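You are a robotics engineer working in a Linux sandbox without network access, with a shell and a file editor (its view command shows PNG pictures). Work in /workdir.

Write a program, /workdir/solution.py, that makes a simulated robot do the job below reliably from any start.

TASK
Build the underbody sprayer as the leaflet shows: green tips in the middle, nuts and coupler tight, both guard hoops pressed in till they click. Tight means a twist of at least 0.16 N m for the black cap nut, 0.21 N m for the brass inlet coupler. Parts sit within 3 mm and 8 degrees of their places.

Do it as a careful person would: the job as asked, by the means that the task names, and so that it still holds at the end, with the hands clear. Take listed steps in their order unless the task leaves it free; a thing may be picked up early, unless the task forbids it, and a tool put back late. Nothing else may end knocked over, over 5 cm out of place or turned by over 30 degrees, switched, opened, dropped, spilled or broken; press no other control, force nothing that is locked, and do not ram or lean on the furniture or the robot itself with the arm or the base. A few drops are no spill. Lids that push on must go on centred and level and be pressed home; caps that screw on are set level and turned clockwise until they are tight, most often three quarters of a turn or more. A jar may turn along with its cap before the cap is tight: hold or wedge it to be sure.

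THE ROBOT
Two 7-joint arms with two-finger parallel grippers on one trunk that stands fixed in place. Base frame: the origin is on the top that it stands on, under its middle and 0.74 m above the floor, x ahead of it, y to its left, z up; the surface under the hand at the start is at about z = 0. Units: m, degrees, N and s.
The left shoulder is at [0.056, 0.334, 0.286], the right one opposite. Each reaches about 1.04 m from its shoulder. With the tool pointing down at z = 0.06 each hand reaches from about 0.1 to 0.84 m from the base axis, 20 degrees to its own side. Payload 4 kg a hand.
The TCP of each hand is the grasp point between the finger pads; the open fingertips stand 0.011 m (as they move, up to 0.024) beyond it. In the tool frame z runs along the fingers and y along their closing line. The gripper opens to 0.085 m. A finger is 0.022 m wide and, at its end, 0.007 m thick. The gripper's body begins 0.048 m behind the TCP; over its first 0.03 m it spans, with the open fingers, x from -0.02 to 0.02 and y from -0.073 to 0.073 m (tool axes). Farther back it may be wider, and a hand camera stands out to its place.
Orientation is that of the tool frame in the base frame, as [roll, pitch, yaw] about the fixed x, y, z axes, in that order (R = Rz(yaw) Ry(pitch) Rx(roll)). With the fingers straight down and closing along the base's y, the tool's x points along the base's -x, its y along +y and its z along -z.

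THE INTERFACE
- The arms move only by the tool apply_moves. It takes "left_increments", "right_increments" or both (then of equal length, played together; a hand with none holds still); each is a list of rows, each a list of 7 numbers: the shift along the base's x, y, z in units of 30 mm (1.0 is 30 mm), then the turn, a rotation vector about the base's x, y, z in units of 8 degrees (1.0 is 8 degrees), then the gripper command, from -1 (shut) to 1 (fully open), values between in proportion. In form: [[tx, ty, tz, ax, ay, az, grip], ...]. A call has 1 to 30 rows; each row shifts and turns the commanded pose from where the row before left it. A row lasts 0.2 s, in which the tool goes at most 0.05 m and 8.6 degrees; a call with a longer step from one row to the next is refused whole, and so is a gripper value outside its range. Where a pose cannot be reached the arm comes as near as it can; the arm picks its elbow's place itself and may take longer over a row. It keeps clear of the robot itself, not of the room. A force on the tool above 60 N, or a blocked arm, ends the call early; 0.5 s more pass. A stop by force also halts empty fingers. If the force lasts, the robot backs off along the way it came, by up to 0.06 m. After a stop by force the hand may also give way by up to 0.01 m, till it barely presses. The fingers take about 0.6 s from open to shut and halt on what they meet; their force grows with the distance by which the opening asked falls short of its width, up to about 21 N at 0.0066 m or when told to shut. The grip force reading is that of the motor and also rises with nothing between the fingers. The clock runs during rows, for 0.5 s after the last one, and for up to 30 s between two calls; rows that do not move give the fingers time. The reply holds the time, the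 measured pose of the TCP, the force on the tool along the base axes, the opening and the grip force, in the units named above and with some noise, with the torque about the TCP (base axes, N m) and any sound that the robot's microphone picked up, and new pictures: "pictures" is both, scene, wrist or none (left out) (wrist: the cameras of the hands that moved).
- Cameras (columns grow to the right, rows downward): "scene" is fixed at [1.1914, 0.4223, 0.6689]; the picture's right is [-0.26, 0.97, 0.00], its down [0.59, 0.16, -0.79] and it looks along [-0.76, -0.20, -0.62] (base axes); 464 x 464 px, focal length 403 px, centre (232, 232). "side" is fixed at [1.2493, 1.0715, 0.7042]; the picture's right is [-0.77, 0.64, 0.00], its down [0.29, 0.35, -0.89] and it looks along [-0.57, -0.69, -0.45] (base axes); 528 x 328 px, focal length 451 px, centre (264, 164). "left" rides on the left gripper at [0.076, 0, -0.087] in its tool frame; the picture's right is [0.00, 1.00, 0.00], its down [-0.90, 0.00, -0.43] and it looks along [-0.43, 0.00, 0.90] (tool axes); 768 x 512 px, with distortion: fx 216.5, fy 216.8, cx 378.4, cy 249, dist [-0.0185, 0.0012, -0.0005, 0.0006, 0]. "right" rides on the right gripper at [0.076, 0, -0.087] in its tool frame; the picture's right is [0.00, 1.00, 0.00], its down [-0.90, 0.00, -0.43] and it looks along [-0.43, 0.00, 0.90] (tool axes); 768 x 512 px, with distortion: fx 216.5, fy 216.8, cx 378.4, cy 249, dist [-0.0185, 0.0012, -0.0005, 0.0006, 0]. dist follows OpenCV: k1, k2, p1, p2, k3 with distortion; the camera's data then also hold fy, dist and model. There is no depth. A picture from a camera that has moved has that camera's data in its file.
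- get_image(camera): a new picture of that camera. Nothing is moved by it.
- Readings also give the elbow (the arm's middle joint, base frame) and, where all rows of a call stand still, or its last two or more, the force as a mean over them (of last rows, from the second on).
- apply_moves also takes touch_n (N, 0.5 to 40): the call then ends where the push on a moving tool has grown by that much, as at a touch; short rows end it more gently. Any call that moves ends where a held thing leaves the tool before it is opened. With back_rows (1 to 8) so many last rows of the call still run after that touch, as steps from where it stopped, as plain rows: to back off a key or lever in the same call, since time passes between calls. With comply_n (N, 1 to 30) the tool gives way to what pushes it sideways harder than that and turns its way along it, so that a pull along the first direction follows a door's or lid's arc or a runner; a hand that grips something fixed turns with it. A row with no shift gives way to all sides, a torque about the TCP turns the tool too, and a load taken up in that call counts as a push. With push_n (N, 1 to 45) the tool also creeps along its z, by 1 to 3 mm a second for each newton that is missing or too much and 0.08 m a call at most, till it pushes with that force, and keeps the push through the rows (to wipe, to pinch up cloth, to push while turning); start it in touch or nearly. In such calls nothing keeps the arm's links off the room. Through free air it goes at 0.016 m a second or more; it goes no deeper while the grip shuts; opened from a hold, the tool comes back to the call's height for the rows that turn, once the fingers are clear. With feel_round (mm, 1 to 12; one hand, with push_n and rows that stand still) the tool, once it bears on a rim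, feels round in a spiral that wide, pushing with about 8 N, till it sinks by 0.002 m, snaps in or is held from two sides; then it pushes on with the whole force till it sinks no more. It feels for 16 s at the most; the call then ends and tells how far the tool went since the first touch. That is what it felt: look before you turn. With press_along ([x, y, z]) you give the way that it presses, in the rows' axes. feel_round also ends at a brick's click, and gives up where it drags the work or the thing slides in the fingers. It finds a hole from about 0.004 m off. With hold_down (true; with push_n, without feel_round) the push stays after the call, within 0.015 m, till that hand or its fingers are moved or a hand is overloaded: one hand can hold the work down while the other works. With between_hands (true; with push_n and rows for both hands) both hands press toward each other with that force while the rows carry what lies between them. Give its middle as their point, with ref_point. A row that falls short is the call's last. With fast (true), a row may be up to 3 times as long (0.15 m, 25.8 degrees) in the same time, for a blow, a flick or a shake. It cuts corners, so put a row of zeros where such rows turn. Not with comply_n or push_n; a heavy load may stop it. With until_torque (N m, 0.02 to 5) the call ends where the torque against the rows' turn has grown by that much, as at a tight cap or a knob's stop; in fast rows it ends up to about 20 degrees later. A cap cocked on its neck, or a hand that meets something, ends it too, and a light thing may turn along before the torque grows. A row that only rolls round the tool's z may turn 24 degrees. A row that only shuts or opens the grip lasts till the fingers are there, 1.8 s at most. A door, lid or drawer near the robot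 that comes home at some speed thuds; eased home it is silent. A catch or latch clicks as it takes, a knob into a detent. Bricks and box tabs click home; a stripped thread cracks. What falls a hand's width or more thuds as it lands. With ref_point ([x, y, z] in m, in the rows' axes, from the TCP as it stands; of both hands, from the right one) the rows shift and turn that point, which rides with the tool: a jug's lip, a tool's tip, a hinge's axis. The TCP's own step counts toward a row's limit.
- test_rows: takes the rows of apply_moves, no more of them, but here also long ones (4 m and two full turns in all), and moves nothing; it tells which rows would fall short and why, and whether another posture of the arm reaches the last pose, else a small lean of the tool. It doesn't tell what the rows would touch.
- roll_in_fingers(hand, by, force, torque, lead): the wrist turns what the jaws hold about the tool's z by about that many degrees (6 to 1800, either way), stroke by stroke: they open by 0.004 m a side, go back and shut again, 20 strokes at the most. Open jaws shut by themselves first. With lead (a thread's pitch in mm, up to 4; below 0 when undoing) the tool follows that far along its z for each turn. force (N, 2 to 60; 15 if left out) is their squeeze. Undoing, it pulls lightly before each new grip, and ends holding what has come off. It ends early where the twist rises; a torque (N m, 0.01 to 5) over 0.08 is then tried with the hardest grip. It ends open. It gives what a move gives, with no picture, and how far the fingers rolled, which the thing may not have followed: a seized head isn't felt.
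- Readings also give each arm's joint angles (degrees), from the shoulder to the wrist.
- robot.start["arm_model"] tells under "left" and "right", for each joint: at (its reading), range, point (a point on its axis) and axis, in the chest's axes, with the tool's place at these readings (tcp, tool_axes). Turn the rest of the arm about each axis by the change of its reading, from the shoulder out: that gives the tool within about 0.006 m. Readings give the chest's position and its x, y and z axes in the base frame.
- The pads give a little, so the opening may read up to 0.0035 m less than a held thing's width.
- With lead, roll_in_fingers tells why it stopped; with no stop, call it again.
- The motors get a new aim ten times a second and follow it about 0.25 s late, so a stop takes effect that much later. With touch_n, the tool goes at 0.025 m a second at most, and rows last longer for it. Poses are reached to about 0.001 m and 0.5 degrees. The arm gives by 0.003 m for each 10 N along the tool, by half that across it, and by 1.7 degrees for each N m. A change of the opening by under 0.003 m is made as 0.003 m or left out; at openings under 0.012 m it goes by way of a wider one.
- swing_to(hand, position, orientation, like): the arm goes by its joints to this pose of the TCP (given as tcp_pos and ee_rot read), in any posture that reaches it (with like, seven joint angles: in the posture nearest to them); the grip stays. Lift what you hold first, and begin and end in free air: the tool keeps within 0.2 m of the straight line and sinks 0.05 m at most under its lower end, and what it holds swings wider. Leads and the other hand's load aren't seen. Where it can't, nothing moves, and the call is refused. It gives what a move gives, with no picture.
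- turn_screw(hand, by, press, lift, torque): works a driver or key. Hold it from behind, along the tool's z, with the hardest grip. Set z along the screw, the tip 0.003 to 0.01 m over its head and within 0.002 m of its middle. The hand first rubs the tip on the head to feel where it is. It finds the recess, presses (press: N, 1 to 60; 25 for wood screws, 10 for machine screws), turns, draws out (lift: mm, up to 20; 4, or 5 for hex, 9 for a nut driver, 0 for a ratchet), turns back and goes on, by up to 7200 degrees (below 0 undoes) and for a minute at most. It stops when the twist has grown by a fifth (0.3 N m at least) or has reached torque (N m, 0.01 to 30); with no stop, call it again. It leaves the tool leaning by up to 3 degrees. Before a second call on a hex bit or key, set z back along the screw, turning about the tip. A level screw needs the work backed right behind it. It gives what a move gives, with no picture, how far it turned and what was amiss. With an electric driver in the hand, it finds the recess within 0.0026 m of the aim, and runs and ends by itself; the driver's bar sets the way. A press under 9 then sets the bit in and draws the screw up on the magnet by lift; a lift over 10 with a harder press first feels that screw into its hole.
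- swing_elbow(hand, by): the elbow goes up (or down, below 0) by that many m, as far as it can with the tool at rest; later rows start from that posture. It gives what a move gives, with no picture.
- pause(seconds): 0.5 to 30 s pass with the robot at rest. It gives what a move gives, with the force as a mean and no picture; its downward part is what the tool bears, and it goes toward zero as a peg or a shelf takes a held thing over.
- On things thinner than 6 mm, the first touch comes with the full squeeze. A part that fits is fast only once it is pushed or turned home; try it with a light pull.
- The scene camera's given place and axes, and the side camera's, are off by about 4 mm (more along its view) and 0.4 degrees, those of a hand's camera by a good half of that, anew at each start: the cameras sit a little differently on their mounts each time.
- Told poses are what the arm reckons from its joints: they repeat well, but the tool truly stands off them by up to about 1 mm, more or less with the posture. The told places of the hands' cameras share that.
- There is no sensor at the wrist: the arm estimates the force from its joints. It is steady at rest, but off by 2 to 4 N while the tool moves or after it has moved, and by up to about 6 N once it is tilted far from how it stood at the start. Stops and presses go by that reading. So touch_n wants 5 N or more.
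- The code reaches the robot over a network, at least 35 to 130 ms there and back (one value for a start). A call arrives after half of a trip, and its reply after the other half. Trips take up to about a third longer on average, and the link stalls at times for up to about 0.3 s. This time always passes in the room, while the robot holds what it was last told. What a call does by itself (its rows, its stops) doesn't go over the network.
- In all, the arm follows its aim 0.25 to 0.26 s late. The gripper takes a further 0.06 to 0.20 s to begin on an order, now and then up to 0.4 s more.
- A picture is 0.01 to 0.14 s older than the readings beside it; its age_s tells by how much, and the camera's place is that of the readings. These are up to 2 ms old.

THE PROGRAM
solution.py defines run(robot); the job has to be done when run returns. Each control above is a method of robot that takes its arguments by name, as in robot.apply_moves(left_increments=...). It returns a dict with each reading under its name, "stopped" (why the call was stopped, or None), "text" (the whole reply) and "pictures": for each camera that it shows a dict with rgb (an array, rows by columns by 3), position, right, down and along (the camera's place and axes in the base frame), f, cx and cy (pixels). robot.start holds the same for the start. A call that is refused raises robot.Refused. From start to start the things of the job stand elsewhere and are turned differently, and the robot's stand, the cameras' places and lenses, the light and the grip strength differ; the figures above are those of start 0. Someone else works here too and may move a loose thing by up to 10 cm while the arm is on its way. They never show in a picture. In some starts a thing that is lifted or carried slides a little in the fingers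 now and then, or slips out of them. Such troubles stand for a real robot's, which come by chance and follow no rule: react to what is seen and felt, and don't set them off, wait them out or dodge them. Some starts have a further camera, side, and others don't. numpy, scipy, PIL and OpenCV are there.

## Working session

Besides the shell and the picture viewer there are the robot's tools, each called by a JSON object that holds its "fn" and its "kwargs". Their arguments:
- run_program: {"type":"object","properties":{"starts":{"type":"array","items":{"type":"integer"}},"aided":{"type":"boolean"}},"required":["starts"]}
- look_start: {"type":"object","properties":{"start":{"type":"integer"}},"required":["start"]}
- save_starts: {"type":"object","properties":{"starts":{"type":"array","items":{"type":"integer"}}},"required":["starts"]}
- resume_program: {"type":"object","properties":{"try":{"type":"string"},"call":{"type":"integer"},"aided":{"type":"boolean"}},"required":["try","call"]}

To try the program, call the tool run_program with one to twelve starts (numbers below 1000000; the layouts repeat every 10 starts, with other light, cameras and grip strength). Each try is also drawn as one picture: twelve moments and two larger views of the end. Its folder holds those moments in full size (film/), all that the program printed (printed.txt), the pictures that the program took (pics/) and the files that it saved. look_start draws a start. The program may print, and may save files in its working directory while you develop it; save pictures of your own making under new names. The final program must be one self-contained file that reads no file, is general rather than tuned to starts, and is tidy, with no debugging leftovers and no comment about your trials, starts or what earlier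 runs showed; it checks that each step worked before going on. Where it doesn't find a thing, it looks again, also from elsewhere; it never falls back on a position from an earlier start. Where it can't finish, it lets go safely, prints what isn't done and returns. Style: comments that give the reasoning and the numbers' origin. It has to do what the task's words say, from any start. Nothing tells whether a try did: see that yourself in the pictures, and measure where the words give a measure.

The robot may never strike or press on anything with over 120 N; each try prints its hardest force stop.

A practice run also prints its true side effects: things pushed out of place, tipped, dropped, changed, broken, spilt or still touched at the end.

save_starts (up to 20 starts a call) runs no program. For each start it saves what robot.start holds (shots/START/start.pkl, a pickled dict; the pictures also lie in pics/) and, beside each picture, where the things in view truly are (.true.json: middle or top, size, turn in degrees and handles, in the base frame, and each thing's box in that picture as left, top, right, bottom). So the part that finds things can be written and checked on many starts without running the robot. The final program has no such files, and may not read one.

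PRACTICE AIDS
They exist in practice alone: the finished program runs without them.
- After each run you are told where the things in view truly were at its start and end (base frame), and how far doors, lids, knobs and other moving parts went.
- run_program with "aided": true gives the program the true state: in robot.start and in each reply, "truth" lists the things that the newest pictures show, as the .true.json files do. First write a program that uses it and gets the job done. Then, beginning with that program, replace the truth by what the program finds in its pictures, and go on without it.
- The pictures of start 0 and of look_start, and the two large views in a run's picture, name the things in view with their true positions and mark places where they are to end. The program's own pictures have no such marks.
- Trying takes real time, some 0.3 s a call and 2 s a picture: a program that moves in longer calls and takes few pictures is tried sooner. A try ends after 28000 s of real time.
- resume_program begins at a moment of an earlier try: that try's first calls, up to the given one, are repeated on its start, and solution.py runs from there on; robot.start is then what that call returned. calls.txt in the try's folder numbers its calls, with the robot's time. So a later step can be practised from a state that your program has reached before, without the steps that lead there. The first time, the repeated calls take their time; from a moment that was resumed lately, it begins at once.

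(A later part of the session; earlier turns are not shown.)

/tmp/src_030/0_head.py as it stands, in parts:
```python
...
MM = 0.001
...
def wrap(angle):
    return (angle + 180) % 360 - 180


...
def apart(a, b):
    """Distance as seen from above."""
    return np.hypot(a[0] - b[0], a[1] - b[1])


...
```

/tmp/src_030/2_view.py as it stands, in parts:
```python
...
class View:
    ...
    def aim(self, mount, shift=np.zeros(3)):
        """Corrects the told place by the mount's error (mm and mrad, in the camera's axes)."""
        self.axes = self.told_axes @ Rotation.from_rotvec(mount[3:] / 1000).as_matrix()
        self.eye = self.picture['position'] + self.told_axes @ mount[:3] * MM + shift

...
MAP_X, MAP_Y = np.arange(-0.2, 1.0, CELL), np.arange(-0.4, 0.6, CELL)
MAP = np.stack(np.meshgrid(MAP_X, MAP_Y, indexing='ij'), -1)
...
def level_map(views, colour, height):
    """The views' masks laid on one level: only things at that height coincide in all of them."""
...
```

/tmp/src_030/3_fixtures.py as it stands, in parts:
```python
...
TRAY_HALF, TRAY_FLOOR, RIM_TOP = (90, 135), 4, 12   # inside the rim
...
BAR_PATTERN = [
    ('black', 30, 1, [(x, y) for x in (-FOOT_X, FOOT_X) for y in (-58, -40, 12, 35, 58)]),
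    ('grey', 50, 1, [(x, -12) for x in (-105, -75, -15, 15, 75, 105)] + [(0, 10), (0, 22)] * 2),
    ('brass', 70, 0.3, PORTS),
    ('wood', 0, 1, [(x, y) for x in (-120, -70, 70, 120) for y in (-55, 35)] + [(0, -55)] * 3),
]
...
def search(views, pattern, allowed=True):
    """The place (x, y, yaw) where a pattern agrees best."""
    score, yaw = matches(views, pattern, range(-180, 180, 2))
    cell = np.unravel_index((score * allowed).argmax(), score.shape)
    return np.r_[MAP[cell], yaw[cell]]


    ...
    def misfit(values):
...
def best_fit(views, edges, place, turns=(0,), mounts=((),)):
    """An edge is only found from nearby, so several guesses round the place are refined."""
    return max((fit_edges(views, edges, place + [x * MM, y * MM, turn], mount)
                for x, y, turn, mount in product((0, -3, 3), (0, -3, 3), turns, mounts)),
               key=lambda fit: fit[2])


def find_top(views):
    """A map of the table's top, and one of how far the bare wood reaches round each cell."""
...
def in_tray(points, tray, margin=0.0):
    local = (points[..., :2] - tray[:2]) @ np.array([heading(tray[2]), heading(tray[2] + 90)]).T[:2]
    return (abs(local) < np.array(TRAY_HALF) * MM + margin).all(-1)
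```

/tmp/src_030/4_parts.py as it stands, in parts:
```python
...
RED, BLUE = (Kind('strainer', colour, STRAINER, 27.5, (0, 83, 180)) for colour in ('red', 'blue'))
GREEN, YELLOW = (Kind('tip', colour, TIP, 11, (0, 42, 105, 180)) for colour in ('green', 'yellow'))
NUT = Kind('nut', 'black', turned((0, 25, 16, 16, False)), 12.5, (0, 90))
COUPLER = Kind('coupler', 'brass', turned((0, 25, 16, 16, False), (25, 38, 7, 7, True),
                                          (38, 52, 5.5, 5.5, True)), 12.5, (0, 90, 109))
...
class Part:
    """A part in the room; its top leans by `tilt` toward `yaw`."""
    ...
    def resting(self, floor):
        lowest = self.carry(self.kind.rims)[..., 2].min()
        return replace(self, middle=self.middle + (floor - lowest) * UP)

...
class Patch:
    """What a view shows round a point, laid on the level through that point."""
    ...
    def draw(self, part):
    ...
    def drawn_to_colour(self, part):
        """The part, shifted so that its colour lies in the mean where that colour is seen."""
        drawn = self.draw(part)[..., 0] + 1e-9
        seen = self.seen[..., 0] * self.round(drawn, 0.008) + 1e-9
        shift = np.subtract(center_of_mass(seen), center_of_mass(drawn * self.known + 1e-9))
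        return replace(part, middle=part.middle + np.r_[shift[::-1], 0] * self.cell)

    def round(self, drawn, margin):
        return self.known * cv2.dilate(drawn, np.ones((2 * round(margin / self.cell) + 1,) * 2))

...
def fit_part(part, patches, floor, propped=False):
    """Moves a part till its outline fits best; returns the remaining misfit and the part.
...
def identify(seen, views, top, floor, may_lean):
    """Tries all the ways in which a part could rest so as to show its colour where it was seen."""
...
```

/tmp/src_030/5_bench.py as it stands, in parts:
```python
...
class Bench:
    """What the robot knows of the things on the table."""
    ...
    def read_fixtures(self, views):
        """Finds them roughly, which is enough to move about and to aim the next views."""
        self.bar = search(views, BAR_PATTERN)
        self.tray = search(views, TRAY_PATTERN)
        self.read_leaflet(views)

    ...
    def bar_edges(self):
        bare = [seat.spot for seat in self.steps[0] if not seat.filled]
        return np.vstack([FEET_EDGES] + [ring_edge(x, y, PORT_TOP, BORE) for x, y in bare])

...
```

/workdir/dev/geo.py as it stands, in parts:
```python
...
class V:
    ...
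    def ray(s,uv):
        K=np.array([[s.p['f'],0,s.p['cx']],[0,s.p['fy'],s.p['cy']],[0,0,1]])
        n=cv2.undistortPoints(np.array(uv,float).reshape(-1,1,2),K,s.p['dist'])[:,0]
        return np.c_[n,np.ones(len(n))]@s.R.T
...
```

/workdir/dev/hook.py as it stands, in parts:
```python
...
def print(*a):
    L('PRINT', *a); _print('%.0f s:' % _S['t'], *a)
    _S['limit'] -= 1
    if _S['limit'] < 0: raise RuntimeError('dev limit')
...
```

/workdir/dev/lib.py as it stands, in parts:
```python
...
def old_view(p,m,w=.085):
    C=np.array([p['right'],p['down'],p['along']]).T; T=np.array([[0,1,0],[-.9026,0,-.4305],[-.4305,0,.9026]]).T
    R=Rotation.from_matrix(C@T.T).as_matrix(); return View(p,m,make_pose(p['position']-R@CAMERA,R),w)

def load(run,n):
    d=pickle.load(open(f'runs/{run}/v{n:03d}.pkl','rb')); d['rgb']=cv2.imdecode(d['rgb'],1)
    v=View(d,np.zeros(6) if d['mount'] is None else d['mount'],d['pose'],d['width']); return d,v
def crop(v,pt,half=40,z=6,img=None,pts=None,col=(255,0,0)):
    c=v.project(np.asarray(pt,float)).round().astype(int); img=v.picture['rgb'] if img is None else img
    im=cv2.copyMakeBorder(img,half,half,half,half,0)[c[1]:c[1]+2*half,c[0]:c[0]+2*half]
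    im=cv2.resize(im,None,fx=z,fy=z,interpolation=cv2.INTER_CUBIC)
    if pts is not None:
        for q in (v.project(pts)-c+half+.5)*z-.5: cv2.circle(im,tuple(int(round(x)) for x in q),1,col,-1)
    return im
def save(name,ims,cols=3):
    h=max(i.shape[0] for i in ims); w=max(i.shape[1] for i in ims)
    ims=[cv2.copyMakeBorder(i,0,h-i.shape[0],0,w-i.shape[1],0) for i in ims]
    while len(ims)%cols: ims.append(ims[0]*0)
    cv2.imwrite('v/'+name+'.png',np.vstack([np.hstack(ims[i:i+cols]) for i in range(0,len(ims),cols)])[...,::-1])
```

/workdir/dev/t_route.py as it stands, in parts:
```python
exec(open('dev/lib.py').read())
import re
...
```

View /workdir/v/ends.png

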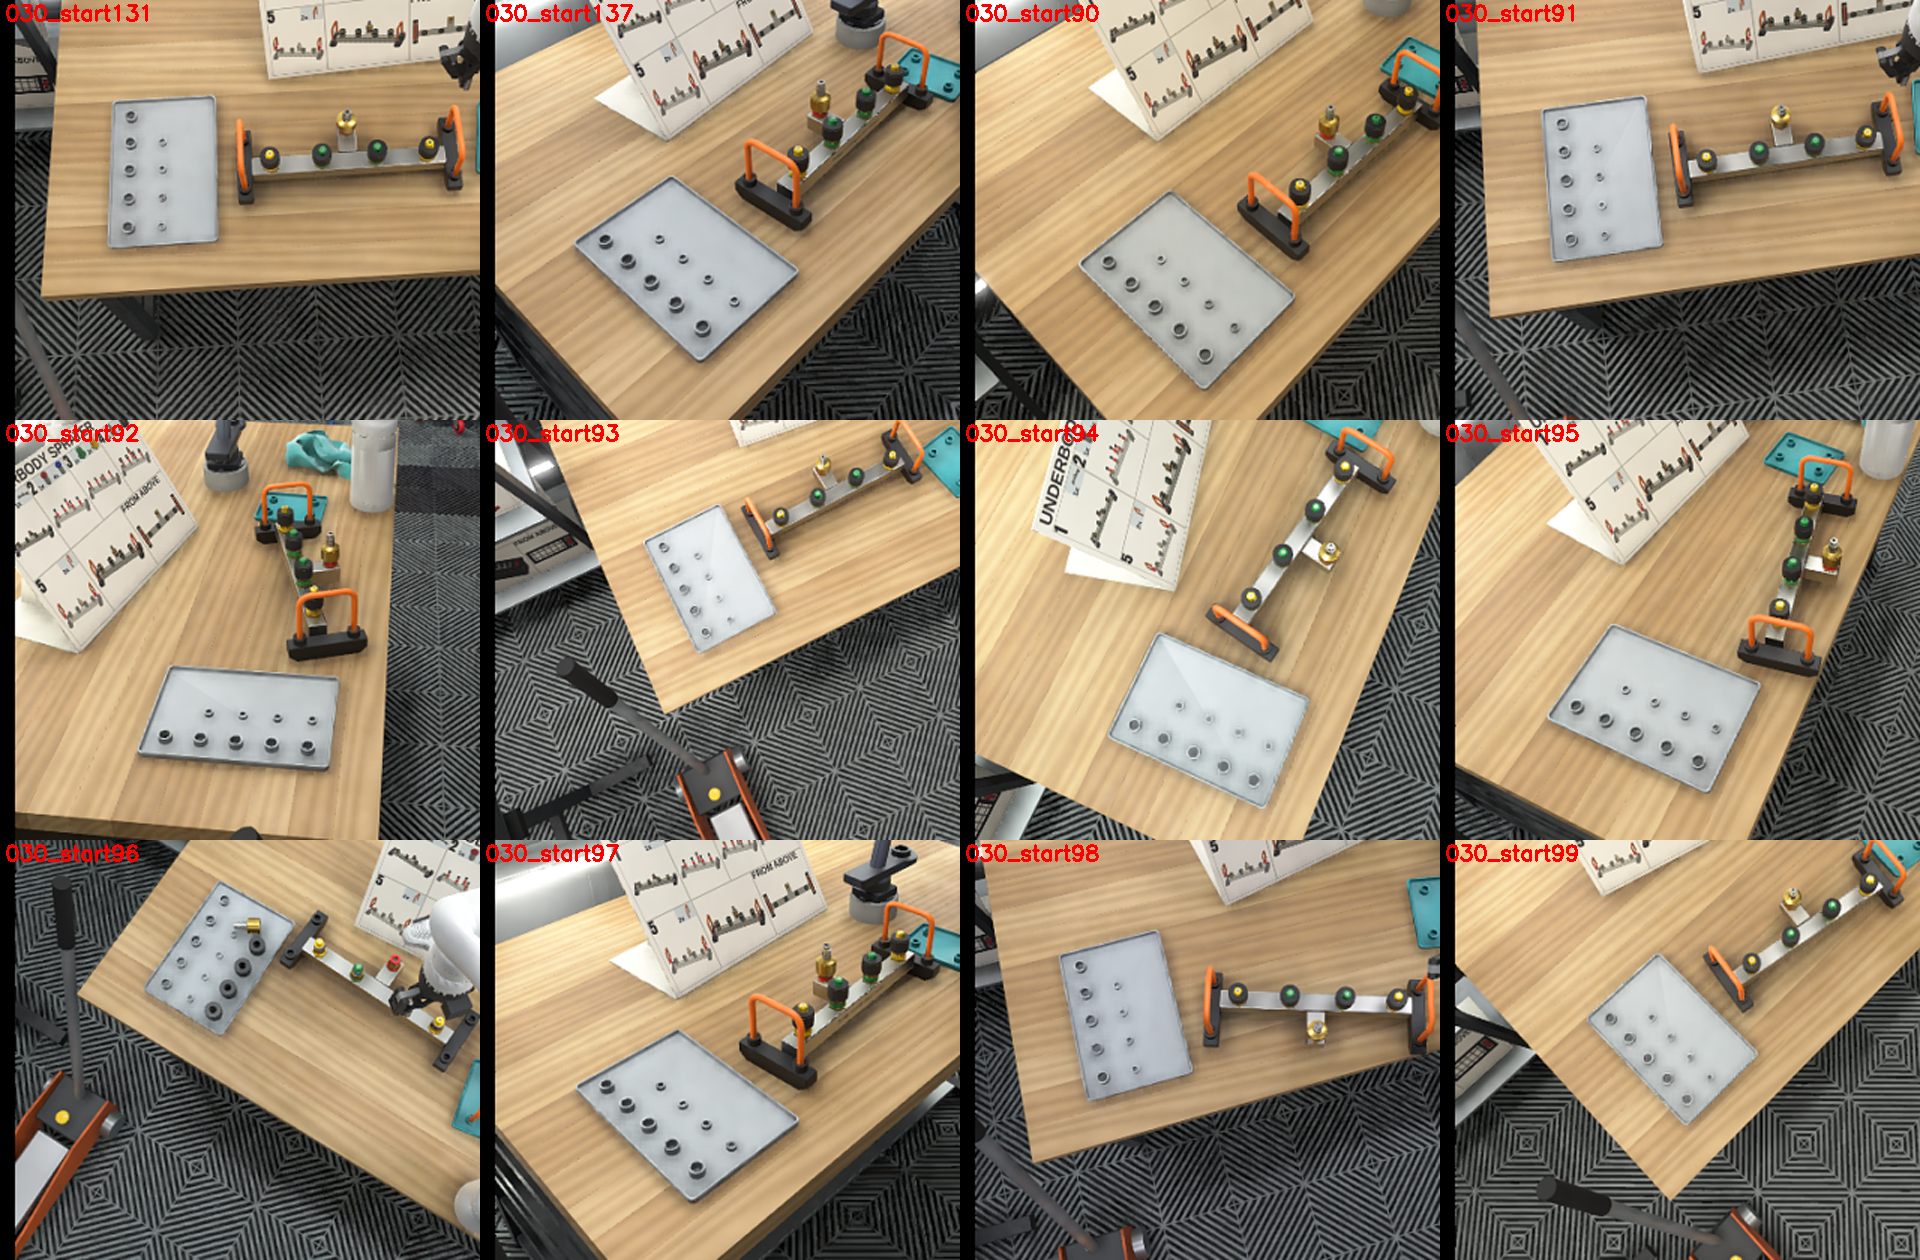

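```bash
cd /workdir && ls runs/030_start96/pics | grep png | tr '\n' ' ' | cut -c1-1800; echo; cat runs/030_start96/pics/006_left.json | head -c 900
```

```text
000_left.png 000_right.png 000_scene.png 000_side.png 006_left.png 008_left.png 011_left.png 013_left.png 016_left.png 019_left.png 021_left.png 023_left.png 026_left.png 028_left.png 036_left.png 044_left.png 047_left.png 049_left.png 057_left.png 065_left.png 068_left.png 070_left.png 078_left.png 086_left.png 089_left.png 091_left.png 098_left.png 107_left.png 109_left.png 111_left.png 119_left.png 127_left.png 129_left.png 131_left.png 138_left.png 146_left.png 148_left.png 151_left.png 157_left.png 165_left.png 168_left.png 170_left.png 176_left.png 184_left.png 186_left.png 189_left.png 204_left.png 207_left.png 209_left.png 211_left.png 214_left.png 216_left.png 218_left.png 220_left.png 222_left.png 224_left.png 227_left.png 229_left.png 231_left.png 235_left.png 238_left.png 242_left.png 244_left.png 246_left.png 249_left.png 253_left.png 255_left.png 265_left.png 267_left.png 269_left.png 271_left.png 273_left.png 275_left.png 278_left.png 280_left.png 282_left.png 284_left.png 286_left.png 288_left.png 290_left.png 293_left.png 296_left.png 298_left.png 300_left.png 302_left.png 304_left.png 306_left.png 308_left.png 310_left.png 312_left.png 315_left.png 317_left.png 319_left.png 322_left.png 324_left.png 326_left.png 328_left.png 330_left.png 333_left.png 335_left.png 337_left.png 339_left.png 341_left.png 343_left.png 345_left.png 347_left.png 353_left.png 355_left.png 357_left.png 359_left.png 361_left.png 363_left.png 366_left.png 368_left.png 370_left.png 372_left.png 374_left.png 376_left.png 378_left.png 383_left.png 386_left.png 388_left.png 390_left.png 392_left.png 394_left.png 396_left.png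 398_left.png 400_left.png 402_left.png 404_left.png 406_left.png 409_left.png 412_left.png 414_left.png 416_left.png 418_left.png 420_left.png 422_left.png 424_

{"position": [0.4248, 0.2201, 0.4161], "right": [-0.0037, -1.0, 0.001], "down": [-0.9019, 0.0038, 0.432], "along": [-0.432, 0.0008, -0.9019], "f": 216.5, "cx": 378.4, "cy": 249.0, "fy": 216.8, "dist": [-0.0185, 0.0012, -0.0005, 0.0006, 0], "model": "radial", "age_s": 0.042}
```

```bash
cd /workdir && python3 - <<'E'
import glob,json,os
calls=[l.split() for l in open('runs/030_start96/calls.txt')]
gi=[(int(c[0]),float(c[1])) for c in calls if c[3]=='get_image']
fs=sorted(glob.glob('runs/030_start96/pics/*_left.json'),key=lambda f:int(os.path.basename(f).split('_')[0]))[1:]
print(len(gi),len(fs))
for (n,t),f in zip(gi,fs):
    if 255<t<450:
        d=json.load(open(f)); print(n,t,os.path.basename(f),d['position'],d['along'])
E
```

```text
245 245
155 260.4 184_left.json [0.4602, 0.0821, 0.2511] [-0.3738, 0.2156, -0.9021]
157 264.1 186_left.json [0.736, 0.2432, 0.1715] [-0.1793, 0.3907, -0.9029]
159 266.3 189_left.json [0.7676, 0.1755, 0.1672] [-0.1789, 0.391, -0.9028]
172 299.0 204_left.json [0.5439, 0.248, 0.1705] [-0.0164, -0.0777, -0.9969]
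175 306.9 207_left.json [0.411, 0.0274, 0.289] [-0.1082, 0.4109, -0.9052]
177 311.6 209_left.json [0.4211, 0.1577, 0.2883] [-0.1791, -0.3912, -0.9027]
179 314.3 211_left.json [0.4619, 0.0937, 0.2888] [-0.3491, 0.0033, -0.9371]
181 317.0 214_left.json [0.6765, 0.0325, 0.2375] [-0.296, 0.0729, -0.9524]
183 318.7 216_left.json [0.6758, 0.1923, 0.2391] [-0.2968, 0.0308, -0.9544]
185 320.5 218_left.json [0.6754, 0.3417, 0.2392] [-0.298, 0.0002, -0.9546]
187 329.2 220_left.json [0.2158, 0.1803, 0.2792] [-0.3072, 0.3048, -0.9015]
189 330.8 222_left.json [0.3979, 0.1823, 0.2589] [-0.3947, 0.1833, -0.9004]
191 332.7 224_left.json [0.5963, 0.1699, 0.2597] [-0.4104, 0.1269, -0.903]
193 334.4 227_left.json [0.5847, -0.0099, 0.2592] [-0.3616, 0.2391, -0.9011]
195 336.3 229_left.json [0.3852, 0.0041, 0.2596] [-0.2999, 0.3111, -0.9018]
197 338.0 231_left.json [0.186, 0.0186, 0.2599] [-0.1568, 0.4012, -0.9025]
201 351.2 235_left.json [0.5764, 0.3762, 0.1695] [-0.0185, -0.0776, -0.9968]
203 353.2 238_left.json [0.5722, 0.3596, 0.1876] [0.0669, 0.2774, -0.9584]
207 363.7 242_left.json [0.5769, 0.378, 0.171] [-0.4325, -0.0018, -0.9016]
209 365.1 244_left.json [0.653, 0.3788, 0.1679] [-0.4335, -0.002, -0.9011]
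211 369.7 246_left.json [0.5757, 0.3762, 0.17] [-0.0162, -0.0776, -0.9969]
213 371.9 249_left.json [0.5732, 0.3588, 0.1875] [0.0553, 0.2799, -0.9584]
217 380.8 253_left.json [0.577, 0.379, 0.1699] [-0.4325, 0.0003, -0.9016]
219 382.3 255_left.json [0.6521, 0.3783, 0.1678] [-0.4327, 0.0007, -0.9016]
228 397.8 265_left.json [0.4512, 0.0304, 0.2901] [-0.1133, 0.4109, -0.9046]
230 402.5 267_left.json [0.4604, 0.16, 0.29] [-0.1784, -0.3898, -0.9034]
232 405.1 269_left.json [0.5013, 0.0961, 0.2898] [-0.3482, 0.0057, -0.9374]
234 407.8 271_left.json [0.7157, 0.0356, 0.2392] [-0.2956, 0.066, -0.953]
236 409.5 273_left.json [0.7159, 0.195, 0.2396] [-0.2956, 0.0314, -0.9549]
238 411.3 275_left.json [0.7158, 0.3449, 0.2394] [-0.3002, -0.0013, -0.9538]
240 419.4 278_left.json [0.2394, 0.2016, 0.2772] [-0.3408, 0.2587, -0.9038]
242 421.3 280_left.json [0.4391, 0.1854, 0.259] [-0.4033, 0.162, -0.9006]
244 423.2 282_left.json [0.6388, 0.1725, 0.2592] [-0.4157, 0.1139, -0.9023]
246 425.6 284_left.json [0.6251, -0.0058, 0.2599] [-0.3673, 0.2252, -0.9025]
248 428.2 286_left.json [0.4268, 0.0069, 0.2592] [-0.3235, 0.2906, -0.9005]
250 430.1 288_left.json [0.2265, 0.0214, 0.259] [-0.2005, 0.3809, -0.9026]
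252 435.6 290_left.json [0.3688, 0.0889, 0.2509] [-0.3319, 0.2756, -0.9021]
255 439.8 293_left.json [0.4015, 0.0015, 0.289] [-0.1107, 0.4142, -0.9034]
257 444.4 296_left.json [0.412, 0.1323, 0.2895] [-0.1828, -0.39, -0.9025]
259 447.1 298_left.json [0.4522, 0.0681, 0.2899] [-0.3505, 0.0058, -0.9365]
261 449.9 300_left.json [0.6675, 0.0072, 0.239] [-0.2948, 0.0756, -0.9526]
```

```bash
cd /workdir && python3 - <<'E'
exec(open('dev/lib.py').read())
import json
ims=[]
for n,pt in [(186,(.739,.242,.012)),(189,(.739,.242,.012)),(204,(.545,.248,.01)),(218,(.576,.376,.01)),(224,(.576,.376,.01)),(235,(.576,.376,.01)),(238,(.576,.376,.01)),(242,(.576,.376,.01)),(244,(.576,.376,.01)),(246,(.576,.376,.01)),(249,(.576,.376,.01)),(253,(.576,.376,.01)),(255,(.576,.376,.01))]:
    d=json.load(open(f'runs/030_start96/pics/{n:03d}_left.json')); d['rgb']=cv2.imread(f'runs/030_start96/pics/{n:03d}_left.png')[...,::-1].copy()
    d['position']=np.array(d['position'])
    v=old_view(d,np.zeros(6)); im=crop(v,pt,half=50 if n!=204 else 150,z=4 if n!=204 else 4/3)
    cv2.putText(im,str(n),(5,20),0,.7,(255,0,0),2); ims.append(im)
save('a',ims,5)
E
```

```text
(no output)
```

View /workdir/v/a.png

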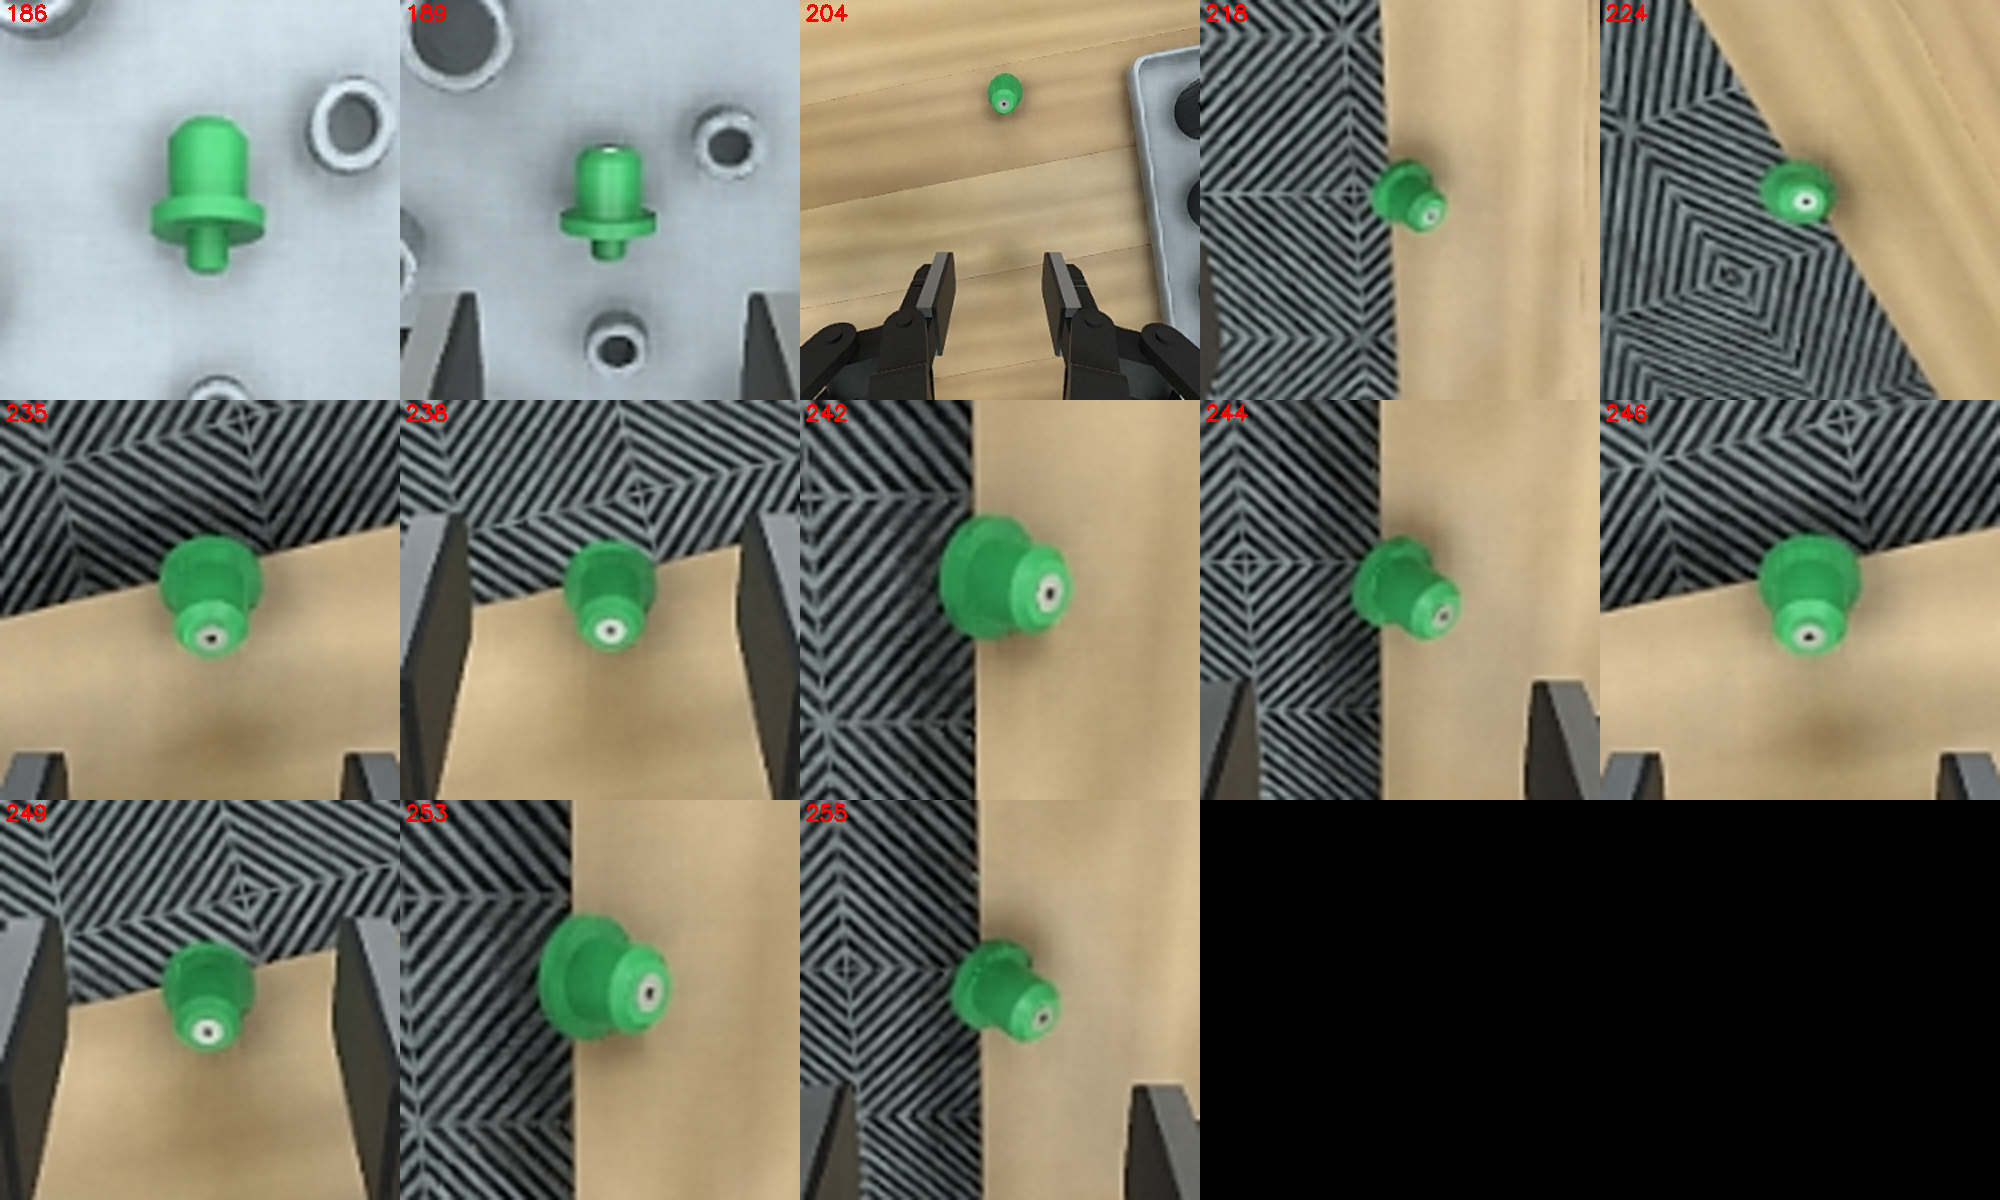

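```bash
cd /workdir && cat > /tmp/t96.py <<'E'
exec(open('dev/lib.py').read())
import json
def V(n,m=np.zeros(6),w=.085,run='030_start96'):
    d=json.load(open(f'runs/{run}/pics/{n:03d}_left.json')); d['rgb']=cv2.imread(f'runs/{run}/pics/{n:03d}_left.png')[...,::-1].copy()
    d['position']=np.array(d['position']); return old_view(d,m,w)
E
python3 - <<'E'
exec(open('/tmp/t96.py').read())
b=Bench(); vs=[V(n) for n in (6,8,11,13,16)]
b.read_fixtures(vs[:2])
bar,mount,share=best_fit(vs[2:],b.bar_edges(),search(vs,BAR_PATTERN),mounts=np.outer([0,-5,5],np.eye(6)[2]))
print(bar,mount,share); np.save('/tmp/m96.npy',mount)
for n in (204,207,209,211,214,216,218,220,222,224,227,229,235,242,246,253):
    v=V(n,mount); lm=cv2.GaussianBlur(level_map([v],'green',.011),(0,0),1.2)
    lm*= (MAP[...,0]>.48)&(MAP[...,1]>.2)&(MAP[...,1]<.45)&(MAP[...,0]<.7)
    i=np.unravel_index(lm.argmax(),lm.shape); print(n,MAP[i],lm[i].round(2))
E
```

```text
[  0.414   0.073 175.928] [ 0.055  2.069  0.69   1.618 -0.81  -1.95 ] 0.7350157728706624
204 [0.559 0.305] 0.92
207 [-0.2 -0.4] 0.0
209 [-0.2 -0.4] 0.0
211 [0.568 0.347] 0.85
214 [0.577 0.356] 0.97
216 [0.577 0.368] 0.96
218 [0.577 0.374] 0.97
220 [-0.2 -0.4] 0.0
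222 [0.571 0.374] 0.94
224 [0.58 0.38] 0.9
227 [0.577 0.368] 0.96
229 [0.571 0.371] 0.97
235 [0.577 0.377] 0.97
242 [0.577 0.377] 0.96
246 [0.577 0.377] 0.97
253 [0.577 0.377] 0.96
```

```bash
cd /workdir && python3 - <<'E'
import glob,re
import numpy as np
for f in sorted(glob.glob('runs/0[12]*_start*/log.txt')):
    L=[l for l in open(f) if re.search(r'SETDOWN|identify|PRINT',l)]
    for i,l in enumerate(L):
        m=re.search(r'SETDOWN (\w+ \w+) \[(.*?)\] yaw (\S+) tilt (\S+)',l)
        if not m: continue
        p=np.array(m[2].split(),float)
        for l2 in L[i+1:i+14]:
            m2=re.search(r'identify (\w+ \w+) \[(.*?)\] yaw (\S+) tilt (\S+) score (\S+)',l2)
            if m2 and m2[1]==m[1] and np.linalg.norm(np.array(m2[2].split(),float)-p)<40:
                d=np.array(m2[2].split(),float)-p
                if 'tip' in m[1]: print(f[5:17],m[1],p,'yaw',m[3],'tilt',m[4],'->',d.round(1),m2[3],m2[4],m2[5],'dt %.0f'%(float(l2.split()[0])-float(l.split()[0])))
                break
        else: print(f[5:17],'??',l.strip(),'|',L[i+1].strip()[:100] if i+1<len(L) else '')
E
```

```text
010_start6/l ?? 605.0 SETDOWN orange hoop [520.0 248.0 70.0] yaw 169 tilt 0 score 0.00 | 620.0 identify orange hoop [494.9 152.3 70.0] yaw 67 tilt 0 score 0.89
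013_start31/ green tip [496.  320.   10.1] yaw 88 tilt 45 -> [-1.5  1.5  0.2] 94 135 0.84 dt 23
013_start31/ green tip [520. 320.  11.] yaw 178 tilt 0 -> [-0.1  0.3  0. ] 178 0 0.88 dt 16
013_start33/ yellow tip [520. 272.  11.] yaw -8 tilt 0 -> [-14.    4.7  -0.2] 159 114 0.84 dt 14
013_start33/ yellow tip [520.  272.   10.1] yaw -158 tilt 45 -> [-19.4  -6.5   0.9] -161 117 0.85 dt 40
013_start33/ yellow tip [544.  320.   10.1] yaw -152 tilt 45 -> [-2.6  3.8  2.2] 170 128 0.80 dt 16
013_start33/ yellow tip [544. 320.  11.] yaw 178 tilt 0 -> [-2.5  0.8  0. ] 178 0 0.79 dt 12
015_start43/ yellow tip [544.  272.   10.3] yaw 173 tilt 42 -> [5.3 1.2 0.7] 173 0 0.85 dt 18
015_start46/ green tip [544.  248.   10.3] yaw -100 tilt 42 -> [-3.5  0.6  0. ] -120 42 0.90 dt 23
015_start46/ green tip [520. 224.  11.] yaw 166 tilt 0 -> [ 0.9 -1.6  0. ] 166 0 0.88 dt 14
018_start51/ green tip [472.   80.    8.3] yaw -147 tilt 105 -> [-2.2 -0.5  0. ] -146 105 0.91 dt 23
018_start51/ green tip [448.   56.   10.3] yaw 174 tilt 42 -> [ 0.1 -0.3  0. ] 175 42 0.90 dt 16
018_start51/ green tip [472.  80.  11.] yaw 148 tilt 0 -> [ 0.7 -0.3  0. ] 148 0 0.91 dt 14
018_start53/ yellow tip [544.  272.   10.3] yaw 173 tilt 42 -> [-0.9 -3.2  0. ] -136 42 0.81 dt 18
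018_start53/ yellow tip [520. 248.  11.] yaw 169 tilt 0 -> [0.7 0.6 0. ] 169 0 0.83 dt 14
018_start56/ green tip [544.  248.   10.3] yaw -100 tilt 42 -> [1.5 1.7 0. ] -99 42 0.89 dt 28
018_start56/ green tip [520. 224.  11.] yaw 166 tilt 0 -> [-0.5  1.1  0. ] 166 0 0.89 dt 16
018_start58/ green tip [472.  104.   10.3] yaw -179 tilt 42 -> [ 1.5 -0.1  0. ] 180 42 0.89 dt 18
018_start58/ green tip [472. 104.  11.] yaw 151 tilt 0 -> [ 0.8 -0.4  0. ] 151 0 0.89 dt 14
023_start61/ green tip [472.   80.    8.3] yaw -147 tilt 105 -> [-0.1 -0.3  0. ] -147 105 0.91 dt 27
023_start61/ green tip [448.   56.   10.3] yaw 174 tilt 42 -> [ 0.7 -0.6  0. ] 173 42 0.89 dt 16
023_start61/ green tip [472.  80.  11.] yaw 148 tilt 0 -> [0.2 0.2 0. ] 148 0 0.92 dt 13
023_start63/ yellow tip [544.  272.   10.3] yaw 173 tilt 42 -> [2.8 1.1 0.7] 173 0 0.78 dt 18
023_start66/ green tip [544.  248.   10.3] yaw -100 tilt 42 -> [1.5 1.6 0. ] -98 42 0.91 dt 23
023_start66/ green tip [520. 224.  11.] yaw 166 tilt 0 -> [0.3 0.1 0. ] 166 0 0.89 dt 15
023_start68/ green tip [472.  104.   10.3] yaw -179 tilt 42 -> [-1.6 -1.2  0. ] -179 42 0.85 dt 18
023_start68/ green tip [472. 104.  11.] yaw 151 tilt 0 -> [-0.9  0.1  0. ] 151 0 0.91 dt 15
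028_start71/ green tip [472.   80.    8.3] yaw -147 tilt 105 -> [-1.2 -1.4  0. ] -146 105 0.90 dt 23
028_start71/ green tip [448.   56.   10.3] yaw 174 tilt 42 -> [ 0.8 -0.3  0. ] 175 42 0.91 dt 16
028_start71/ green tip [472.  80.  11.] yaw 148 tilt 0 -> [0.7 0.1 0. ] 148 0 0.90 dt 15
028_start73/ yellow tip [544.  272.   10.3] yaw 173 tilt 42 -> [ 4.4 -2.1  0.7] 173 0 0.83 dt 19
028_start76/ yellow tip [520. 224.  11.] yaw -14 tilt 0 -> [-1.2 -0.6  0. ] 0 0 0.75 dt 25
028_start76/ green tip [544.  272.   10.3] yaw -97 tilt 42 -> [-0.2  1.2  0. ] -99 42 0.89 dt 23
028_start76/ green tip [472. 176.  11.] yaw 159 tilt 0 -> [-0.1 -0.1  0. ] 159 0 0.88 dt 15
028_start78/ green tip [472.  104.   10.3] yaw -179 tilt 42 -> [ 0.1 -0.6  0. ] -177 42 0.90 dt 18
028_start78/ green tip [472. 104.  11.] yaw 151 tilt 0 -> [0.  0.9 0. ] 151 0 0.89 dt 13
028_start86/ green tip [544.  248.   10.3] yaw -100 tilt 42 -> [-2.3  1.7  0. ] -109 42 0.91 dt 27
028_start86/ green tip [520. 224.  11.] yaw 166 tilt 0 -> [-0.6 -0.4  0. ] 166 0 0.89 dt 15
028_start87/ ?? 922.7 SETDOWN brass coupler [400.0 80.0 12.5] yaw 23 tilt 0 score 0.00 | 945.0 PRINT Trying again: the brass coupler is not where it was.
028_start88/ green tip [472.  104.   10.3] yaw -179 tilt 42 -> [ 0.5 -1.2  0. ] -178 42 0.89 dt 18
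028_start88/ green tip [472. 104.  11.] yaw 151 tilt 0 -> [0.6 0.7 0. ] 151 0 0.91 dt 13
029_start102 ?? 83.6 SETDOWN brass coupler [614.4 -22.6 15.9] yaw 50 tilt 90 score 0.00 | 98.6 identify red strainer [754.8 43.0 31.5] yaw 0 tilt 0 score 0.81
029_start102 ?? 106.2 SETDOWN red strainer [684.2 220.1 31.5] yaw -107 tilt 0 score 0.00 | 123.0 identify black nut [665.5 274.5 16.5] yaw 0 tilt 0 score 0.91
029_start102 ?? 130.6 SETDOWN black nut [654.2 264.2 16.5] yaw 149 tilt 0 score 0.00 | 143.1 identify black nut [666.1 325.0 12.5] yaw 0 tilt 0 score 0.87
029_start102 ?? 150.6 SETDOWN black nut [703.4 342.2 12.5] yaw -142 tilt 0 score 0.00 | 166.6 identify yellow tip [721.1 274.1 15.0] yaw 0 tilt 0 score 0.85
029_start102 ?? 174.2 SETDOWN yellow tip [657.0 331.2 11.0] yaw -122 tilt 0 score 0.00 | 188.7 identify yellow tip [721.2 170.2 15.0] yaw 0 tilt 0 score 0.85
029_start102 ?? 196.5 SETDOWN yellow tip [666.5 67.6 14.4] yaw 92 tilt 52 score 0.00 | 222.2 identify blue strainer [777.6 273.8 31.5] yaw 0 tilt 0 score 0.75
029_start102 ?? 229.8 SETDOWN blue strainer [744.7 240.3 26.2] yaw -137 tilt 52 score 0.00 | 250.1 identify green tip [721.3 221.7 15.0] yaw 0 tilt 0 score 0.86
029_start102 ?? 257.7 SETDOWN green tip [721.9 60.1 14.4] yaw -166 tilt 52 score 0.00 | 
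029_start107 ?? 80.7 SETDOWN brass coupler [489.6 28.7 15.9] yaw 69 tilt 90 score 0.00 | 99.7 identify blue strainer [552.0 336.2 27.5] yaw 0 tilt 0 score 0.86
029_start107 ?? 107.4 SETDOWN blue strainer [563.0 335.6 27.5] yaw -121 tilt 0 score 0.00 | 121.7 identify green tip [627.1 98.6 15.0] yaw 0 tilt 0 score 0.86
029_start107 ?? 129.0 SETDOWN green tip [618.6 73.7 15.0] yaw 79 tilt 0 score 0.00 | 144.4 identify yellow tip [621.0 274.4 15.0] yaw 0 tilt 0 score 0.84
029_start107 yellow tip [600.9 192.6  15. ] yaw -120 tilt 0 -> [ 20.7 -22.5   0. ] 0 0 0.85 dt 80
029_start107 ?? 174.6 SETDOWN black nut [661.8 5.2 12.5] yaw 122 tilt 0 score 0.00 | 188.4 identify blue strainer [612.2 333.1 27.5] yaw 0 tilt 0 score 0.86
029_start107 ?? 196.1 SETDOWN blue strainer [636.7 107.9 26.2] yaw 142 tilt 52 score 0.00 | 211.1 identify black nut [565.2 118.5 16.5] yaw 0 tilt 0 score 0.94
029_start107 ?? 218.2 SETDOWN black nut [569.8 151.1 16.5] yaw -144 tilt 0 score 0.00 | 232.0 identify yellow tip [621.6 170.1 15.0] yaw 0 tilt 0 score 0.85
029_start107 ?? 239.5 SETDOWN yellow tip [587.0 85.9 14.4] yaw -173 tilt 52 score 0.00 | 
```

```bash
cd /workdir && python3 - <<'E'
exec(open('/tmp/t96.py').read())
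mount=np.load('/tmp/m96.npy')
vs=[V(n,mount) for n in (207,209,211,214,216,218,220,222,224,227,229,231)]
top,room=find_top(vs)
print('top edge', [MAP_Y[np.nonzero(top[np.searchsorted(MAP_X,x)])[0].max()] for x in (.4,.5,.577,.65)])
def P(p): return '%s yaw %.0f tilt %.0f score %.2f'%((p.middle*1000).round(1),wrap(p.yaw),p.tilt,p.score)
ims=[]
for pair in ((235,238),(242,244),(246,249),(253,255)):
    views=[V(n,mount,.04) for n in pair]
    seen=Part(GREEN,np.array([.577,.377,.011]))
    print(pair,P(identify(seen,views,top,0,False)))
    patches=[Patch(v,GREEN,seen.middle,top) for v in views]
    for tilt in GREEN.rests:
        best=min((fit_part(patches[0].drawn_to_colour(Part(GREEN,seen.middle,yaw,tilt).resting(0)),patches,0) for yaw in (range(0,360,45) if 0<tilt<180 else [0])),key=lambda t:t[0])
        print('   ',tilt,'%.1f'%best[0],P(best[1]))
    for pa in patches: ims.append(cv2.resize((np.dstack([pa.seen,pa.known*.3])*255).astype(np.uint8),(300,300),interpolation=0))
save('a',ims,4)
E
```

```text
top edge [np.float64(0.38000000000000067), np.float64(0.38000000000000067), np.float64(0.38000000000000067), np.float64(0.38000000000000067)]
(235, 238) [577.8 377.7  11. ] yaw 0 tilt 0 score 0.73
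    0 2082.6 [577.8 377.7  11. ] yaw 0 tilt 0 score 0.73
    42 1915.2 [577.4 375.5  10.3] yaw -101 tilt 42 score 0.87
    105 2062.1 [577.4 376.4   8.3] yaw 110 tilt 105 score 0.74
    180 1976.3 [577.6 377.1  11.2] yaw 0 tilt 180 score 0.82
(242, 244) [577.  376.3  10.3] yaw -101 tilt 42 score 0.88
    0 2097.4 [577.1 378.1  11. ] yaw 0 tilt 0 score 0.71
    42 1895.4 [577.  376.3  10.3] yaw -102 tilt 42 score 0.88
    105 2042.3 [576.6 377.1   8.3] yaw -134 tilt 105 score 0.75
    180 1996.3 [577.9 377.8  11.2] yaw 0 tilt 180 score 0.79
(246, 249) [577.7 377.9  11. ] yaw 0 tilt 0 score 0.73
    0 2043.8 [577.7 377.9  11. ] yaw 0 tilt 0 score 0.73
    42 1876.4 [577.3 375.6  10.3] yaw -102 tilt 42 score 0.87
    105 2017.9 [577.3 376.4   8.3] yaw 108 tilt 105 score 0.74
    180 1943.6 [577.5 377.1  11.2] yaw 0 tilt 180 score 0.82
(253, 255) [576.9 376.3  10.3] yaw -102 tilt 42 score 0.87
    0 2120.8 [577. 378.  11.] yaw 0 tilt 0 score 0.71
    42 1924.8 [576.9 376.3  10.3] yaw -101 tilt 42 score 0.87
    105 2060.5 [576.5 377.2   8.3] yaw -134 tilt 105 score 0.75
    180 2003.5 [578.  377.8  11.2] yaw 0 tilt 180 score 0.80
```

```bash
cd /workdir && cat > dev/t_id.py <<'E'
# collects the two-view identifications of logged runs
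exec(open('dev/lib.py').read())
import re
KINDS={k.name:k for k in (RED,BLUE,GREEN,YELLOW,NUT,COUPLER)}
def cases(runs):
    for f in runs:
        run=f.split('/')[1]; n=None; top=None
        for l in open(f):
            m=re.search(r'VIEW (\d+)',l)
            if m: n=int(m[1])
            m=re.search(r'identify (\w+ \w+) \[(.*?)\] yaw (\S+) tilt (\S+) score (\S+)',l)
            if m and m[1] in KINDS and n>8:
                d0,v0=load(run,n-1); d1,v1=load(run,n)
                p=Part(KINDS[m[1]],np.array(m[2].split(),float)*MM,float(m[3]),float(m[4]),float(m[5]))
                if apart(v0.eye,p.middle)>.12 or apart(v1.eye,p.middle)>.2 or v0.eye[2]>.225: continue
                if top is None:
                    vs=[load(run,i)[1] for i in range(8)]
                    for v in vs: v.aim(d1['mount'])
                    top=find_top(vs)[0]
                yield run,n,p,[v0,v1],top,TRAY_FLOOR*MM*in_tray(p.middle,d1['tray'])
def hyps(seen,views,top,floor):
    kind,point=seen.kind,seen.middle; patches=[Patch(v,kind,point,top) for v in views]; ray=point-views[0].eye; out=[]
    for tilt in kind.rests:
        gs=[]
        for yaw in seen.yaw+np.arange(0,360,30 if 0<tilt<180 else 360):
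            g=Part(kind,point,yaw,tilt).resting(floor); g.middle=point+ray*(g.middle[2]-point[2])/ray[2]; g=patches[0].drawn_to_colour(g)
            gs.append((sum((p.misfit(g)**2).sum() for p in patches),g))
        out.append(min((fit_part(g,patches,floor) for _,g in sorted(gs,key=lambda t:t[0])[:2]),key=lambda t:t[0]))
    area=sum((p.draw(seen)[...,0]*p.known).sum() for p in patches)
    return out,area
if __name__=='__main__':
    for run,n,p,views,top,floor in cases(sys.argv[1:]):
        if p.kind.family not in('tip','strainer') or (p.kind.family=='strainer' and p.upright and n%3): continue
        out,area=hyps(p,views,top,floor)
        print(run[4:],n,p.kind.name,'tilt %.0f'%p.tilt,'tray' if floor else 'wood','area %.0f'%area,' '.join('%d:%.0f(%.2f)'%(q.tilt,m,q.score) for m,q in out),flush=True)
E
(time python3 dev/t_id.py runs/028_start7{1,3,5}/log.txt > /tmp/a.txt) 2>&1 | grep real & python3 dev/t_id.py runs/028_start7{4,6,8}/log.txt > /tmp/b.txt; wait; cat /tmp/a.txt /tmp/b.txt
```

```text
real	0m27.459s
start71 9 blue strainer tilt 0 tray area 976 0:5069(0.81) 83:5540(0.37) 180:5997(0.16)
start71 21 blue strainer tilt 0 tray area 954 0:1754(0.79) 83:2483(0.40) 180:2563(0.18)
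start71 29 yellow tip tilt 0 wood area 831 0:84(0.83) 42:298(0.69) 105:295(0.68) 180:213(0.75)
start71 33 yellow tip tilt 0 tray area 831 0:121(0.89) 42:329(0.70) 105:345(0.69) 180:267(0.76)
start71 37 green tip tilt 0 tray area 796 0:196(0.86) 42:393(0.70) 105:421(0.67) 180:343(0.74)
start71 41 green tip tilt 105 tray area 925 0:516(0.66) 42:410(0.75) 105:263(0.87) 180:409(0.75)
start71 43 green tip tilt 105 wood area 898 0:299(0.65) 42:186(0.77) 105:44(0.90) 180:200(0.75)
start71 45 green tip tilt 42 wood area 884 0:212(0.75) 42:55(0.91) 105:209(0.73) 180:129(0.82)
start71 47 green tip tilt 0 wood area 860 0:30(0.90) 42:226(0.73) 105:194(0.75) 180:133(0.81)
start73 9 blue strainer tilt 0 tray area 978 0:2676(0.78) 83:3192(0.37) 180:3672(0.14)
start73 21 blue strainer tilt 0 tray area 955 0:1544(0.79) 83:2205(0.43) 180:2342(0.20)
start73 29 green tip tilt 0 tray area 830 0:142(0.84) 42:319(0.70) 105:357(0.66) 180:269(0.74)
start73 33 yellow tip tilt 0 tray area 834 0:136(0.89) 42:355(0.70) 105:372(0.68) 180:302(0.75)
start73 37 green tip tilt 0 tray area 799 0:334(0.85) 42:532(0.69) 105:560(0.65) 180:495(0.71)
start73 41 yellow tip tilt 105 tray area 942 0:849(0.66) 42:655(0.83) 105:633(0.84) 180:740(0.75)
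start73 43 yellow tip tilt 105 tray area 895 0:791(0.68) 42:630(0.83) 105:604(0.82) 180:671(0.78)
start73 45 yellow tip tilt 0 wood area 756 0:91(0.82) 42:304(0.68) 105:343(0.63) 180:187(0.79)
start73 47 yellow tip tilt 0 wood area 831 0:134(0.82) 42:340(0.69) 105:342(0.68) 180:266(0.75)
start75 9 blue strainer tilt 0 tray area 978 0:1660(0.82) 83:2409(0.41) 180:2602(0.15)
start75 21 blue strainer tilt 0 tray area 954 0:949(0.79) 83:1534(0.52) 180:1799(0.17)
start75 29 green tip tilt 0 tray area 831 0:96(0.86) 42:278(0.70) 105:297(0.69) 180:202(0.77)
start75 33 yellow tip tilt 0 tray area 829 0:142(0.85) 42:339(0.68) 105:398(0.63) 180:284(0.73)
start75 37 yellow tip tilt 0 tray area 830 0:140(0.86) 42:339(0.69) 105:404(0.63) 180:273(0.75)
start75 41 green tip tilt 0 tray area 830 0:334(0.87) 42:537(0.70) 105:545(0.68) 180:472(0.75)
start74 9 blue strainer tilt 0 wood area 983 0:2377(0.85) 83:2704(0.43) 180:3328(0.15)
start74 21 blue strainer tilt 0 tray area 959 0:1344(0.78) 83:1780(0.37) 180:2202(0.16)
start74 29 green tip tilt 0 tray area 832 0:106(0.87) 42:305(0.70) 105:321(0.69) 180:243(0.76)
start74 33 green tip tilt 0 tray area 833 0:110(0.85) 42:291(0.70) 105:315(0.68) 180:224(0.76)
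start74 37 yellow tip tilt 0 tray area 833 0:137(0.87) 42:330(0.71) 105:395(0.65) 180:254(0.78)
start74 41 yellow tip tilt 0 wood area 832 0:1249(0.81) 42:1430(0.70) 105:1434(0.69) 180:1359(0.76)
start76 9 blue strainer tilt 0 wood area 983 0:3363(0.84) 83:3751(0.44) 180:4328(0.15)
start76 21 blue strainer tilt 0 tray area 957 0:1022(0.78) 83:1456(0.37) 180:1860(0.19)
start76 29 yellow tip tilt 0 wood area 835 0:95(0.81) 42:292(0.69) 105:294(0.68) 180:199(0.76)
start76 33 yellow tip tilt 0 tray area 836 0:97(0.89) 42:304(0.70) 105:313(0.70) 180:239(0.76)
start76 45 yellow tip tilt 0 wood area 835 0:97(0.81) 42:299(0.69) 105:316(0.67) 180:204(0.76)
start76 49 green tip tilt 0 tray area 835 0:634(0.80) 42:790(0.68) 105:836(0.64) 180:722(0.74)
start76 53 green tip tilt 105 tray area 932 0:481(0.68) 42:385(0.75) 105:234(0.88) 180:378(0.76)
start76 55 green tip tilt 42 wood area 884 0:236(0.74) 42:75(0.90) 105:244(0.72) 180:158(0.81)
start76 57 green tip tilt 0 wood area 835 0:45(0.88) 42:257(0.70) 105:270(0.68) 180:210(0.74)
start78 9 red strainer tilt 0 tray area 981 0:936(0.84) 83:1398(0.41) 180:1932(0.15)
start78 21 blue strainer tilt 0 tray area 956 0:909(0.80) 83:1431(0.51) 180:1695(0.22)
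start78 29 yellow tip tilt 0 tray area 835 0:168(0.85) 42:305(0.73) 105:371(0.67) 180:225(0.81)
start78 33 green tip tilt 0 tray area 801 0:201(0.88) 42:377(0.72) 105:405(0.69) 180:308(0.78)
start78 37 yellow tip tilt 0 tray area 800 0:502(0.86) 42:672(0.73) 105:699(0.69) 180:594(0.79)
start78 41 green tip tilt 105 tray area 898 0:503(0.65) 42:351(0.79) 105:241(0.88) 180:384(0.75)
start78 43 green tip tilt 42 wood area 887 0:203(0.75) 42:39(0.90) 105:198(0.73) 180:121(0.81)
start78 45 green tip tilt 0 wood area 837 0:33(0.89) 42:230(0.73) 105:295(0.66) 180:149(0.80)
```

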